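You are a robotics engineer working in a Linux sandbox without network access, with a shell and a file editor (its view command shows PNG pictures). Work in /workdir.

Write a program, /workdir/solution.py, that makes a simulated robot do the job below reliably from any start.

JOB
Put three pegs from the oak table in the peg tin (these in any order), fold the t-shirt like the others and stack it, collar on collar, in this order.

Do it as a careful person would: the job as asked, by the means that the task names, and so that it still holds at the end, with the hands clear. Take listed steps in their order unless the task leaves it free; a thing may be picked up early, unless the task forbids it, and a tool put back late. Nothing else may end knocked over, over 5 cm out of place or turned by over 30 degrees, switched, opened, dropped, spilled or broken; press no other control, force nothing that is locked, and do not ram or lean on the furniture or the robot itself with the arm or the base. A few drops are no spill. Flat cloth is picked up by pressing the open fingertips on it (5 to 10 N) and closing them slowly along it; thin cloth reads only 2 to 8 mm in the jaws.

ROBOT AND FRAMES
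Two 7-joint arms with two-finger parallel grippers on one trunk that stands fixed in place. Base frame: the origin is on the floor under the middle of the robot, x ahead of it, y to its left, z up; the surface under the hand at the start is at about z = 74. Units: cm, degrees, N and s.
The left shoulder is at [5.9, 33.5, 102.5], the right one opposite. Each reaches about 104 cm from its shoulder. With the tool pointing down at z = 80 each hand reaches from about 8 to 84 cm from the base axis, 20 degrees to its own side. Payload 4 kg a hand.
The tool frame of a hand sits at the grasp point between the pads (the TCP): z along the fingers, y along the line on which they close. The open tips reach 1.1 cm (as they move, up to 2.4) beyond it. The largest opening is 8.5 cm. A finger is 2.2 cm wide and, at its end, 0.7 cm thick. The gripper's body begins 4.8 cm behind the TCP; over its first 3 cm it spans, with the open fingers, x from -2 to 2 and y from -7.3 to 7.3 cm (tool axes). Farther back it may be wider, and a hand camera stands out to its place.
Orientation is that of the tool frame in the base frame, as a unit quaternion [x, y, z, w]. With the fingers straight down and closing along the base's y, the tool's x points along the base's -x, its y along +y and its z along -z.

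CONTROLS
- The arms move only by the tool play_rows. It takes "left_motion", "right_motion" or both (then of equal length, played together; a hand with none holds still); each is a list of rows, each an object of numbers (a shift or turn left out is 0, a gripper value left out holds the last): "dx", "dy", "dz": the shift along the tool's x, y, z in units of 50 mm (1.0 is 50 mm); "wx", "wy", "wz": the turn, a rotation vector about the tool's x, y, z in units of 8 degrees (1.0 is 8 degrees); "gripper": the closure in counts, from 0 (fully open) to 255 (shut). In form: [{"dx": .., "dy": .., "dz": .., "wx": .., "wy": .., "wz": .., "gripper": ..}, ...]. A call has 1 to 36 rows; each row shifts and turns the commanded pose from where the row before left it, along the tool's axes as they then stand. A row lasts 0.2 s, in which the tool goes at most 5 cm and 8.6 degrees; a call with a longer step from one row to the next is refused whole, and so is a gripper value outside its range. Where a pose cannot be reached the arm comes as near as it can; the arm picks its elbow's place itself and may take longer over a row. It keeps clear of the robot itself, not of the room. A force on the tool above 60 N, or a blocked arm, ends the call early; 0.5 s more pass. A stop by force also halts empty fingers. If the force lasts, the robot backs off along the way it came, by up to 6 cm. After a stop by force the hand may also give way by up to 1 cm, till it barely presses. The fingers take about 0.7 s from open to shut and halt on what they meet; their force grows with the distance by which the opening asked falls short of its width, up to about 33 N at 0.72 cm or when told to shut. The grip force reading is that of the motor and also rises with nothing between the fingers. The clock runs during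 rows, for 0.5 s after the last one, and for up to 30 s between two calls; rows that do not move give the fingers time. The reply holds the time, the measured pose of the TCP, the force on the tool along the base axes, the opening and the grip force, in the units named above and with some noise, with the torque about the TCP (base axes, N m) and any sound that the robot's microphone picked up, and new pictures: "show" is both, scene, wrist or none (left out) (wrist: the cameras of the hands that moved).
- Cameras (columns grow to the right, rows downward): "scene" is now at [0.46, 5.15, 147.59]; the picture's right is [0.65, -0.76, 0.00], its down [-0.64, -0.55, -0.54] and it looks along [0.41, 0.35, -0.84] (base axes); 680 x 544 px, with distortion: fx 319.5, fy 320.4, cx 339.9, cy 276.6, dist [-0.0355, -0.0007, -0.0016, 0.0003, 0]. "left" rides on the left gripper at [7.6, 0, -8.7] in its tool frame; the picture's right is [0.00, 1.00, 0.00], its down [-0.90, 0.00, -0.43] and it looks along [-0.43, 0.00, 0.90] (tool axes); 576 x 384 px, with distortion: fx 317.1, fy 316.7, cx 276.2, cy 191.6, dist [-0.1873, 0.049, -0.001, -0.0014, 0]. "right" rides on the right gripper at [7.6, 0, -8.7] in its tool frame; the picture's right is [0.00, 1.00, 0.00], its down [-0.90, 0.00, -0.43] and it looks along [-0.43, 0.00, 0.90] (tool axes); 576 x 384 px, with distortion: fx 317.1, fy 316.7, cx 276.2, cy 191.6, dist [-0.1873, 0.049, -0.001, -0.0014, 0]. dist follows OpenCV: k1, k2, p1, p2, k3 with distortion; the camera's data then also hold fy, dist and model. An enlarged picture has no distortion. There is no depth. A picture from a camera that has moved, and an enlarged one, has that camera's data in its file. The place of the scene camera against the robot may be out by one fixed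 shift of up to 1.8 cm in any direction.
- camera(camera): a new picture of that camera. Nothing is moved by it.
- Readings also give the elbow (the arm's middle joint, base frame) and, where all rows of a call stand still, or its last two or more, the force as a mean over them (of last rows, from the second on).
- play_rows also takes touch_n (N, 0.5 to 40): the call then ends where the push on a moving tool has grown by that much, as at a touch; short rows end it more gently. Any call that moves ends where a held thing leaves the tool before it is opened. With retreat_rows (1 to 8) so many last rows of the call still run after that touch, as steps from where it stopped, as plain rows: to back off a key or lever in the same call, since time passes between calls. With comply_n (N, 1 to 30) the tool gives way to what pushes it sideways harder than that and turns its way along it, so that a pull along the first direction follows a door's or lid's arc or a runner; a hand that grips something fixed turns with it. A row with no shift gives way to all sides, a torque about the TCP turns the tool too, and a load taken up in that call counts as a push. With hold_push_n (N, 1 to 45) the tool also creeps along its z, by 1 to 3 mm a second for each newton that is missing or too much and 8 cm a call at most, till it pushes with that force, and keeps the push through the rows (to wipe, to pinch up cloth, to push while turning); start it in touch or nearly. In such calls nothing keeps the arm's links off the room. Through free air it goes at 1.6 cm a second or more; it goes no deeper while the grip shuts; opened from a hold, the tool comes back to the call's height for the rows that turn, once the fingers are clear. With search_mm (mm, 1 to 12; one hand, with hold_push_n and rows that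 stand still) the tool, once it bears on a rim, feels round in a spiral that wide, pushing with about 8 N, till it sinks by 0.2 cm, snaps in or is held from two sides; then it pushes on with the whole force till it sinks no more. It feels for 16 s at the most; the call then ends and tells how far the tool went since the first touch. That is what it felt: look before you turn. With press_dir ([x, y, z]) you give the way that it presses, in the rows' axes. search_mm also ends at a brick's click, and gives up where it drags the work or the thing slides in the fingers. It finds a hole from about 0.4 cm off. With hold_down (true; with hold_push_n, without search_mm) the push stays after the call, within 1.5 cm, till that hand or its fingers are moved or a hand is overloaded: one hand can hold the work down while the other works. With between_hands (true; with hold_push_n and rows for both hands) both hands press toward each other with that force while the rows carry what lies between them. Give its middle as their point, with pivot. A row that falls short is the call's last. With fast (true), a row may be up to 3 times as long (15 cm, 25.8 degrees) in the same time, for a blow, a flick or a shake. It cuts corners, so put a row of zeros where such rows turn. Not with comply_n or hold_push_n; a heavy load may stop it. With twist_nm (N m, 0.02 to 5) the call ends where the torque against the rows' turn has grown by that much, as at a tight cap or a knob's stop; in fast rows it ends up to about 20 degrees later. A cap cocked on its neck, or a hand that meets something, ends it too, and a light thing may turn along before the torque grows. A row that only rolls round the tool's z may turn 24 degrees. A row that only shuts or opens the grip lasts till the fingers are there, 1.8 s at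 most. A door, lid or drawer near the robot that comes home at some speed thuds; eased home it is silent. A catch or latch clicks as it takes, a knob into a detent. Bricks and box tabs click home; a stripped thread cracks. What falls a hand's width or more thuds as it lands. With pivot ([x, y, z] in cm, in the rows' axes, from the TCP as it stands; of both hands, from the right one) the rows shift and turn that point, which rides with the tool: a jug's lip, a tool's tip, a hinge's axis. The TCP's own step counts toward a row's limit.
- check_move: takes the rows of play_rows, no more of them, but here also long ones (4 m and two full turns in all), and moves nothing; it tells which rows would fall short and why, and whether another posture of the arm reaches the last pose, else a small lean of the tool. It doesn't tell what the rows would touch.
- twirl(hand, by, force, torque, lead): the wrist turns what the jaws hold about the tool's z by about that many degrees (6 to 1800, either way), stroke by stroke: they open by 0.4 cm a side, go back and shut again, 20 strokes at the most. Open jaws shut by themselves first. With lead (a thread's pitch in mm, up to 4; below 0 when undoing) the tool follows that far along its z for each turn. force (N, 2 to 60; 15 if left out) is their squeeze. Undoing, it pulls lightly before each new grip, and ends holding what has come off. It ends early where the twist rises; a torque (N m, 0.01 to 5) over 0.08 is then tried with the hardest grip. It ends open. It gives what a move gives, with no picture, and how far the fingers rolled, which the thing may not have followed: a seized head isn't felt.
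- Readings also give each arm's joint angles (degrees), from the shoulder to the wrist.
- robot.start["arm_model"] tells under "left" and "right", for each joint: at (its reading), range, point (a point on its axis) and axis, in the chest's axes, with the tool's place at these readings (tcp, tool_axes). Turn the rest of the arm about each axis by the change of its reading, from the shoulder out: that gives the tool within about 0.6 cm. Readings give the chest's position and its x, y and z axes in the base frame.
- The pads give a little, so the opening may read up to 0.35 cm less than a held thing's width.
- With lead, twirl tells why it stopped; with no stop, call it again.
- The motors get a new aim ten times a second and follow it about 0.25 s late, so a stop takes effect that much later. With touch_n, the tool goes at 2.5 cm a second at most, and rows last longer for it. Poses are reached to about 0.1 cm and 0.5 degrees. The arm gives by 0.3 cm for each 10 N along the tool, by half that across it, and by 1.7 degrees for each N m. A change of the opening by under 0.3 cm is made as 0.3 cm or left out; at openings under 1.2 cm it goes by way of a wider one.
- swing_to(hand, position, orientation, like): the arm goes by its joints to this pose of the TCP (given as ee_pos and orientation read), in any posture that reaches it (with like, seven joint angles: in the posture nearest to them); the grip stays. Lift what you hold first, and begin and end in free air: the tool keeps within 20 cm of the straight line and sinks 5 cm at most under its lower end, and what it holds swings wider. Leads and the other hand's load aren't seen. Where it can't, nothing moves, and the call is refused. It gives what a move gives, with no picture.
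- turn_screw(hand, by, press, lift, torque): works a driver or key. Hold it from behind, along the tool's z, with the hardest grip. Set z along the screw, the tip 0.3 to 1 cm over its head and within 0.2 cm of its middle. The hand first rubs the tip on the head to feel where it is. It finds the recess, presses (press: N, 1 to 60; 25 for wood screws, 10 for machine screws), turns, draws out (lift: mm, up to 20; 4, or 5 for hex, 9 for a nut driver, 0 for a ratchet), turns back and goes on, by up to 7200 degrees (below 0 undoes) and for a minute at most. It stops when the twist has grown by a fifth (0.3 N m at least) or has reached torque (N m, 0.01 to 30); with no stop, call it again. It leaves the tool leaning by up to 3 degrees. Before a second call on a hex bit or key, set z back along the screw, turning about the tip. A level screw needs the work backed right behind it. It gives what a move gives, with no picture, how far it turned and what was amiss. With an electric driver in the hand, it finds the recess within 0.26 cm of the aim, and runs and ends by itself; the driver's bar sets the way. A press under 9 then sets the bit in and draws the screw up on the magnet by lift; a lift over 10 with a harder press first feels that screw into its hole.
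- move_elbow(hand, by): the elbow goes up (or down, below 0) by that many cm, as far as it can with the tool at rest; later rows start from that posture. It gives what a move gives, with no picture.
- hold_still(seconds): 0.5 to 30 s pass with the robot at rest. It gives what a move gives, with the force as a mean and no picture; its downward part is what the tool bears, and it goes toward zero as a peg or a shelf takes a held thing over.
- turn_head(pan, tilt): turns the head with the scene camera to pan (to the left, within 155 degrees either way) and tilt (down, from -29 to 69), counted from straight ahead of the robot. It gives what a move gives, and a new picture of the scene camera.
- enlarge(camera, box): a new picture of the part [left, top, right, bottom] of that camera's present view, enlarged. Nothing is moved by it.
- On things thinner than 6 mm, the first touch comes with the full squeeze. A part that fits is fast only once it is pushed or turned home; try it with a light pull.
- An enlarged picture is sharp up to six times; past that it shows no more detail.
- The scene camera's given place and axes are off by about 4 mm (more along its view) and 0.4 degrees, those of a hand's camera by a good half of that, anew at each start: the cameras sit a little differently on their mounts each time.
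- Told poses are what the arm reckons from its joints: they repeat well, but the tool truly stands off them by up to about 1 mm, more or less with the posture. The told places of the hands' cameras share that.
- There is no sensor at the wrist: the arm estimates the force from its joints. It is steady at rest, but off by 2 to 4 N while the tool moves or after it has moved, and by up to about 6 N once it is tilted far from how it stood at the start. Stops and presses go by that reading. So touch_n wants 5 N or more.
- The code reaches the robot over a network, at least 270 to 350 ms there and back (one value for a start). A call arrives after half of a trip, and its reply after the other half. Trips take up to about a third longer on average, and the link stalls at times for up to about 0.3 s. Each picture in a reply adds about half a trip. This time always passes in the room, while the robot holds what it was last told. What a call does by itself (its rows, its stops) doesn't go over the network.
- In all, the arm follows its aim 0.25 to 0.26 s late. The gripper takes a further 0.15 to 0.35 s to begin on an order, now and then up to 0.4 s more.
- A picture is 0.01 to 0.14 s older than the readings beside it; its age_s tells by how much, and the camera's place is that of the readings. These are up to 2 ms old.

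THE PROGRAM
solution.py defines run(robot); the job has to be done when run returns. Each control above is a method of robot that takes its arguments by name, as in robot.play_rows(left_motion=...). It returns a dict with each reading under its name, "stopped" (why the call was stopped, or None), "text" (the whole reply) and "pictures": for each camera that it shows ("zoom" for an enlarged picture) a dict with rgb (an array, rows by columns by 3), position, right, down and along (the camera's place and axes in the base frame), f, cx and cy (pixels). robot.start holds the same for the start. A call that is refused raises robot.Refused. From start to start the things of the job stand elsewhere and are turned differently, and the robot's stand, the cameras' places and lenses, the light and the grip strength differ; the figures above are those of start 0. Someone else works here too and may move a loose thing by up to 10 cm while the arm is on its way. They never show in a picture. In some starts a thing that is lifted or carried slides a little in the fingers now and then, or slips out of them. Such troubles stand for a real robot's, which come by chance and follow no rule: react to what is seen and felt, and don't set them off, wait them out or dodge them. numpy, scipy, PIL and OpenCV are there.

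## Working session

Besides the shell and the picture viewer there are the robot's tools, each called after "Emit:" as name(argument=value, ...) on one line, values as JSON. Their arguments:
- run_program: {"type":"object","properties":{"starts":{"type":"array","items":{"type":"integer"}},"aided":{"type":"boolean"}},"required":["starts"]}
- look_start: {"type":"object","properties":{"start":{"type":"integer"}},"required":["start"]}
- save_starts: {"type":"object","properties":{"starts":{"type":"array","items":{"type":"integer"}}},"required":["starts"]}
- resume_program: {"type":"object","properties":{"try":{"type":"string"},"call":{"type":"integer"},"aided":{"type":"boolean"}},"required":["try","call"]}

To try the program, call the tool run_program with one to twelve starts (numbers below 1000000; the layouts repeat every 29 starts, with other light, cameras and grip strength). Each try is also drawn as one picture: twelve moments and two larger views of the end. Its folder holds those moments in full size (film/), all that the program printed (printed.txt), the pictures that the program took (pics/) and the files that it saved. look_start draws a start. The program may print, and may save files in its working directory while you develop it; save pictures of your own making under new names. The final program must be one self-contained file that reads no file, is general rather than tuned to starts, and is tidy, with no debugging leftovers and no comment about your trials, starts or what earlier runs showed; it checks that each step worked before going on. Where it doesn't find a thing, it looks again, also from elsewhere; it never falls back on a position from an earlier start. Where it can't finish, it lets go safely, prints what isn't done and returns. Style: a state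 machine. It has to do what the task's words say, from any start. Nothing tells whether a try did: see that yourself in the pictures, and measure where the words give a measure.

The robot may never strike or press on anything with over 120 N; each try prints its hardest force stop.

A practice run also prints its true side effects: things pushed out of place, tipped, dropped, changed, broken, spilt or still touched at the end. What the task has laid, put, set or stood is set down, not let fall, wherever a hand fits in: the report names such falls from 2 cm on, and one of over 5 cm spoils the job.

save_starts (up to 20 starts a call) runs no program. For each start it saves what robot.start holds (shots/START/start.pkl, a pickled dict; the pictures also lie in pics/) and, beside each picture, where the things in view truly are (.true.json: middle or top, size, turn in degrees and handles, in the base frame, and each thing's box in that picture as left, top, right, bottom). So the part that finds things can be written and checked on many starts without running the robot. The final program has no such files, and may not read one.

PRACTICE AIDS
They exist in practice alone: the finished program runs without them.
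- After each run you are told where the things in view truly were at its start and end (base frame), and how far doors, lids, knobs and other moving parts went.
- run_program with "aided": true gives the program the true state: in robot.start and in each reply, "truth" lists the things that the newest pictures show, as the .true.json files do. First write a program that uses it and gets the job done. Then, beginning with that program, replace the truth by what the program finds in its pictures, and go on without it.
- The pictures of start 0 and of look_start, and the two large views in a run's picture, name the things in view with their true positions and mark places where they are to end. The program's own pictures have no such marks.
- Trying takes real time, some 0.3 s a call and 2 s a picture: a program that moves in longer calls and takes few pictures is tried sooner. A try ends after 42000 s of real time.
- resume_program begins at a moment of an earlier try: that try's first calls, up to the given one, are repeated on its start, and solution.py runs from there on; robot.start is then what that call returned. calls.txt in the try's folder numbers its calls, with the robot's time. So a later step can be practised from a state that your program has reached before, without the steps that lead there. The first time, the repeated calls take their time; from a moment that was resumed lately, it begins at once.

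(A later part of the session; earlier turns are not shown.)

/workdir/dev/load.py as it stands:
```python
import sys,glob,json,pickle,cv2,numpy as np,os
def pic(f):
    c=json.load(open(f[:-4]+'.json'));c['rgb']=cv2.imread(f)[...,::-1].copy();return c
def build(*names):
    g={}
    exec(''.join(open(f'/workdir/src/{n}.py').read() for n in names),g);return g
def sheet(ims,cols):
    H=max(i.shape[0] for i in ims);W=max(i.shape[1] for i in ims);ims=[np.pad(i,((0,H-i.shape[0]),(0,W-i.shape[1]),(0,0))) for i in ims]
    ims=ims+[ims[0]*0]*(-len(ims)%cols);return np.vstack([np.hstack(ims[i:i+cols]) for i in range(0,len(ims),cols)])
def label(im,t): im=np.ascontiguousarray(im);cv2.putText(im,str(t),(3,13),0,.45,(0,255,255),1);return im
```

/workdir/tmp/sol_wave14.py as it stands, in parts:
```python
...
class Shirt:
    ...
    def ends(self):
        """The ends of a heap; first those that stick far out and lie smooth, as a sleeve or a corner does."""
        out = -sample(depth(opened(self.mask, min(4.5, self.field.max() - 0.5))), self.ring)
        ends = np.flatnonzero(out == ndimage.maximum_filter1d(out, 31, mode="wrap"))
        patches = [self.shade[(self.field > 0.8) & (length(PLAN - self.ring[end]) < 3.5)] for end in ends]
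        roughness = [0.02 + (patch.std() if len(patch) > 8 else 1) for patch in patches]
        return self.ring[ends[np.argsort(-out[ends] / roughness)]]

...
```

View /workdir/tmp/b.png

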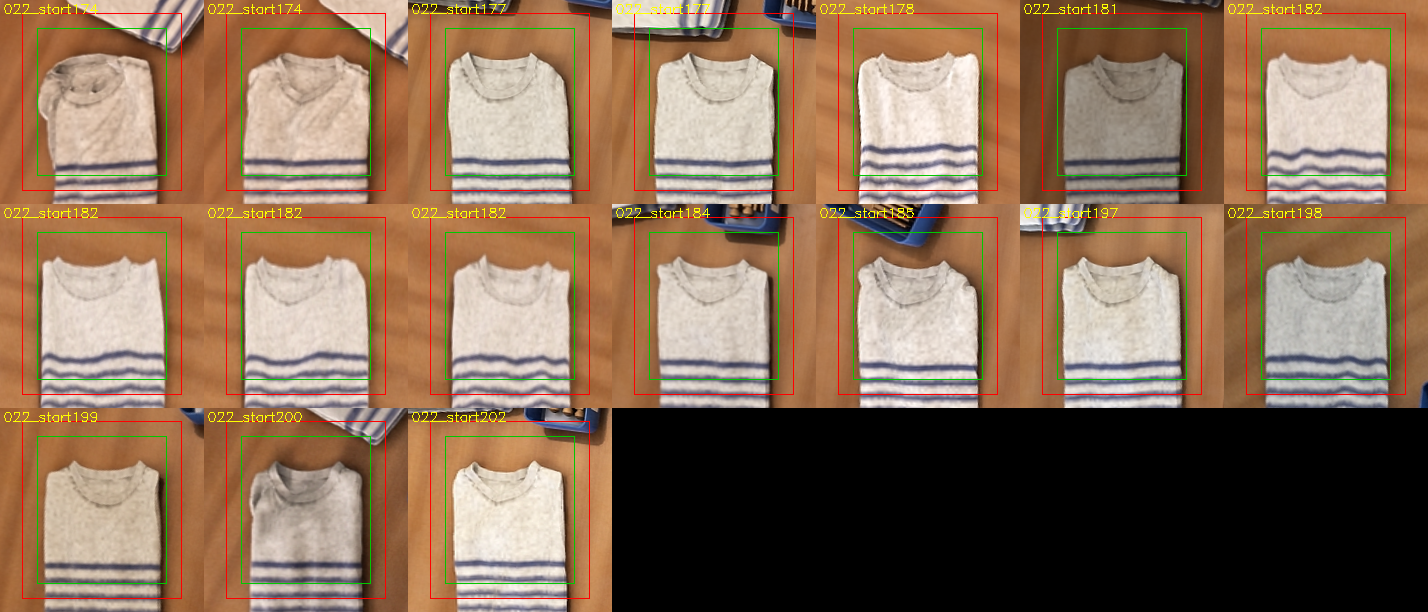

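View /workdir/tmp/a.png

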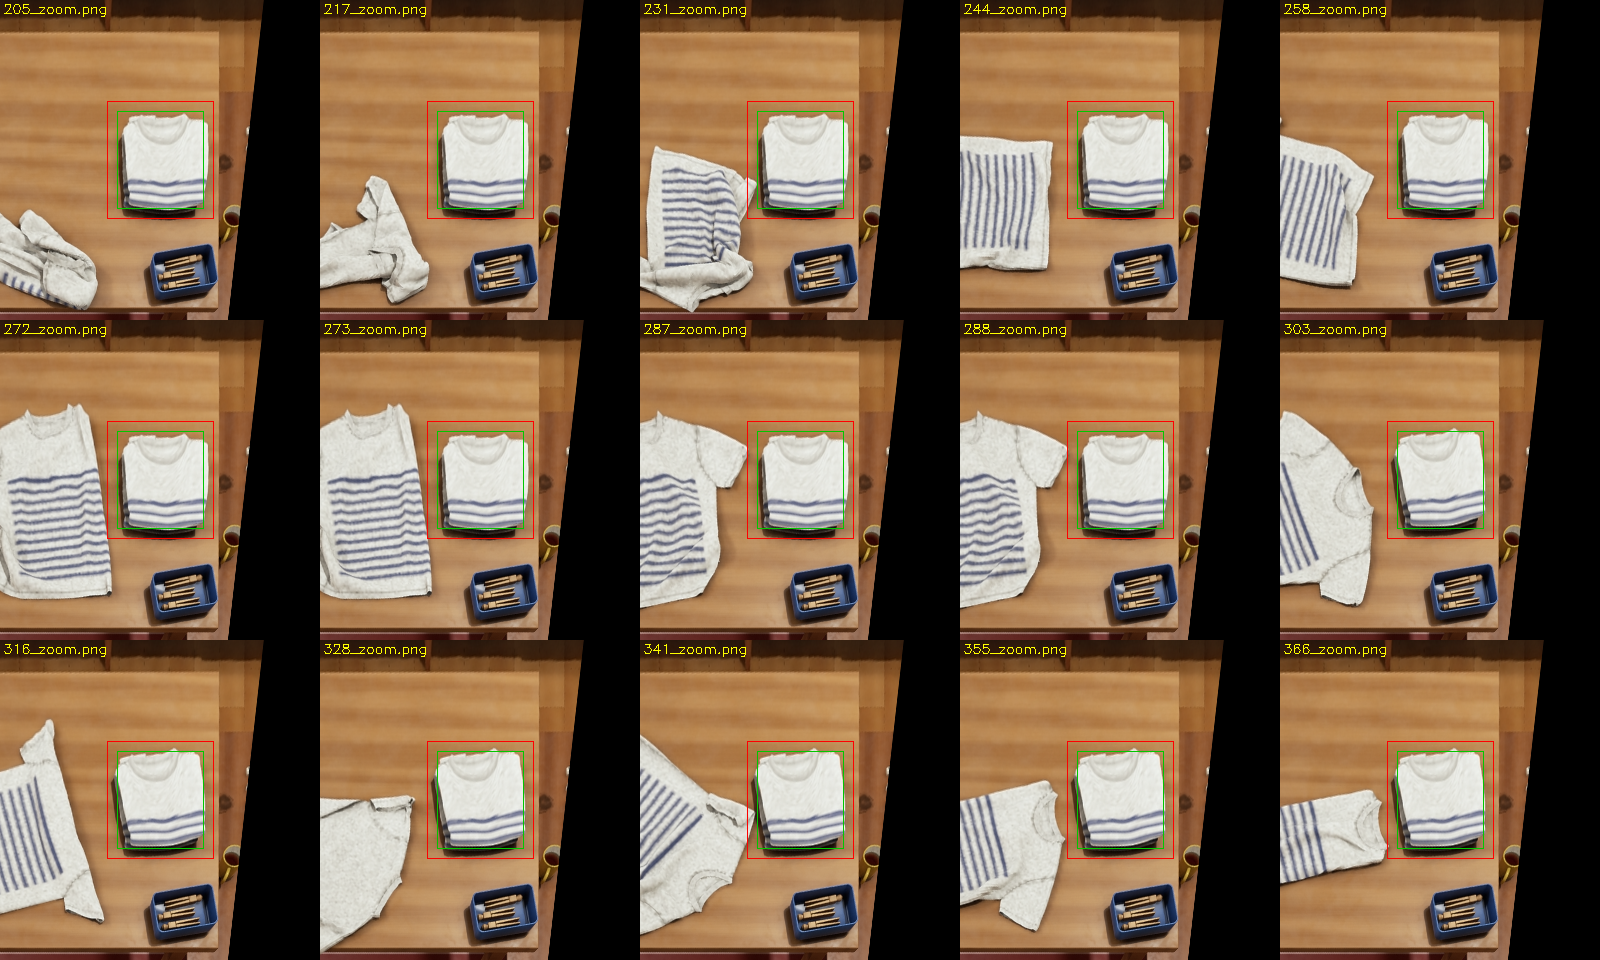

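```bash
cd /workdir && ls runs/031_start400/film runs/031_start395/film; for r in 382 411 395 379 399 378 387 377 383 392 400 405; do echo -n "$r: "; ls runs/031_start$r/pics/*.png | xargs -n1 basename | tail -5 | tr '\n' ' '; echo; done; sed -n 286,305p runs/031_start400/calls.txt | cut -c1-220; python3 -c "
import cv2,glob
for f in sorted(glob.glob('/workdir/runs/031_start400/film/*')): print(f, getattr(cv2.imread(f),'shape',None))"
```

```text
runs/031_start395/film:
00_0s.png
01_19s.png
02_47s.png
03_67s.png
04_94s.png
05_117s.png
06_152s.png
07_182s.png
08_234s.png
09_280s.png
10_352s.png
11_409s.png

runs/031_start400/film:
00_0s.png
01_38s.png
02_79s.png
03_120s.png
04_172s.png
05_247s.png
06_307s.png
07_434s.png
08_609s.png
09_753s.png
10_885s.png
11_993s.png
382: 134_zoom.png 148_zoom.png 158_zoom.png 160_left.png 174_left.png 
411: 120_zoom.png 133_zoom.png 145_zoom.png 147_left.png 162_left.png 
395: 135_zoom.png 148_zoom.png 158_zoom.png 160_left.png 173_left.png 
379: 462_zoom.png 475_zoom.png 485_zoom.png 487_right.png 501_right.png 
399: 189_right.png 201_right.png 205_zoom.png 208_left.png 218_zoom.png 
378: 254_zoom.png 266_zoom.png 277_zoom.png 279_right.png 293_right.png 
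387: 153_zoom.png 167_zoom.png 178_zoom.png 180_right.png 195_right.png 
377: 135_zoom.png 149_zoom.png 162_zoom.png 164_left.png 178_left.png 
383: 177_right.png 193_right.png 196_zoom.png 199_left.png 209_zoom.png 
392: 136_zoom.png 151_zoom.png 163_zoom.png 165_right.png 178_right.png 
400: 368_right.png 382_right.png 386_zoom.png 389_left.png 399_zoom.png 
405: 136_zoom.png 150_zoom.png 162_zoom.png 164_right.png 178_right.png 
286 824.6 s play_rows
287 831.2 s play_rows
288 833.4 s play_rows
289 838.6 s play_rows
290 842.0 s swing_to
291 842.4 s enlarge
292 849.3 s play_rows
293 851.9 s play_rows
294 853.5 s play_rows
295 854.5 s play_rows
296 855.5 s play_rows
297 856.6 s play_rows
298 859.2 s play_rows
299 862.8 s play_rows
300 864.2 s play_rows
301 869.6 s play_rows
302 871.1 s play_rows
303 875.7 s play_rows
304 878.4 s swing_to
305 878.8 s enlarge
/workdir/runs/031_start400/film/00_0s.png (400, 640, 3)
/workdir/runs/031_start400/film/01_38s.png (400, 640, 3)
/workdir/runs/031_start400/film/02_79s.png (400, 640, 3)
/workdir/runs/031_start400/film/03_120s.png (400, 640, 3)
/workdir/runs/031_start400/film/04_172s.png (400, 640, 3)
/workdir/runs/031_start400/film/05_247s.png (400, 640, 3)
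/workdir/runs/031_start400/film/06_307s.png (400, 640, 3)
/workdir/runs/031_start400/film/07_434s.png (400, 640, 3)
/workdir/runs/031_start400/film/08_609s.png (400, 640, 3)
/workdir/runs/031_start400/film/09_753s.png (400, 640, 3)
/workdir/runs/031_start400/film/10_885s.png (400, 640, 3)
/workdir/runs/031_start400/film/11_993s.png (400, 640, 3)
```

```bash
cd /workdir && python3 - <<'EOF'
import sys;sys.path.insert(0,'dev')
from load import *
ims=[]
for r in (382,411,395,379,399,378,387,377,383,392,400,405):
    f=sorted(glob.glob(f'runs/031_start{r}/film/*.png'))[-1];ims.append(label(cv2.imread(f),r))
cv2.imwrite('tmp/ends.png',sheet(ims,3))
print(cv2.imread('runs/031_start400/film.png').shape)
EOF
```

```text
(1000, 1280, 3)
```

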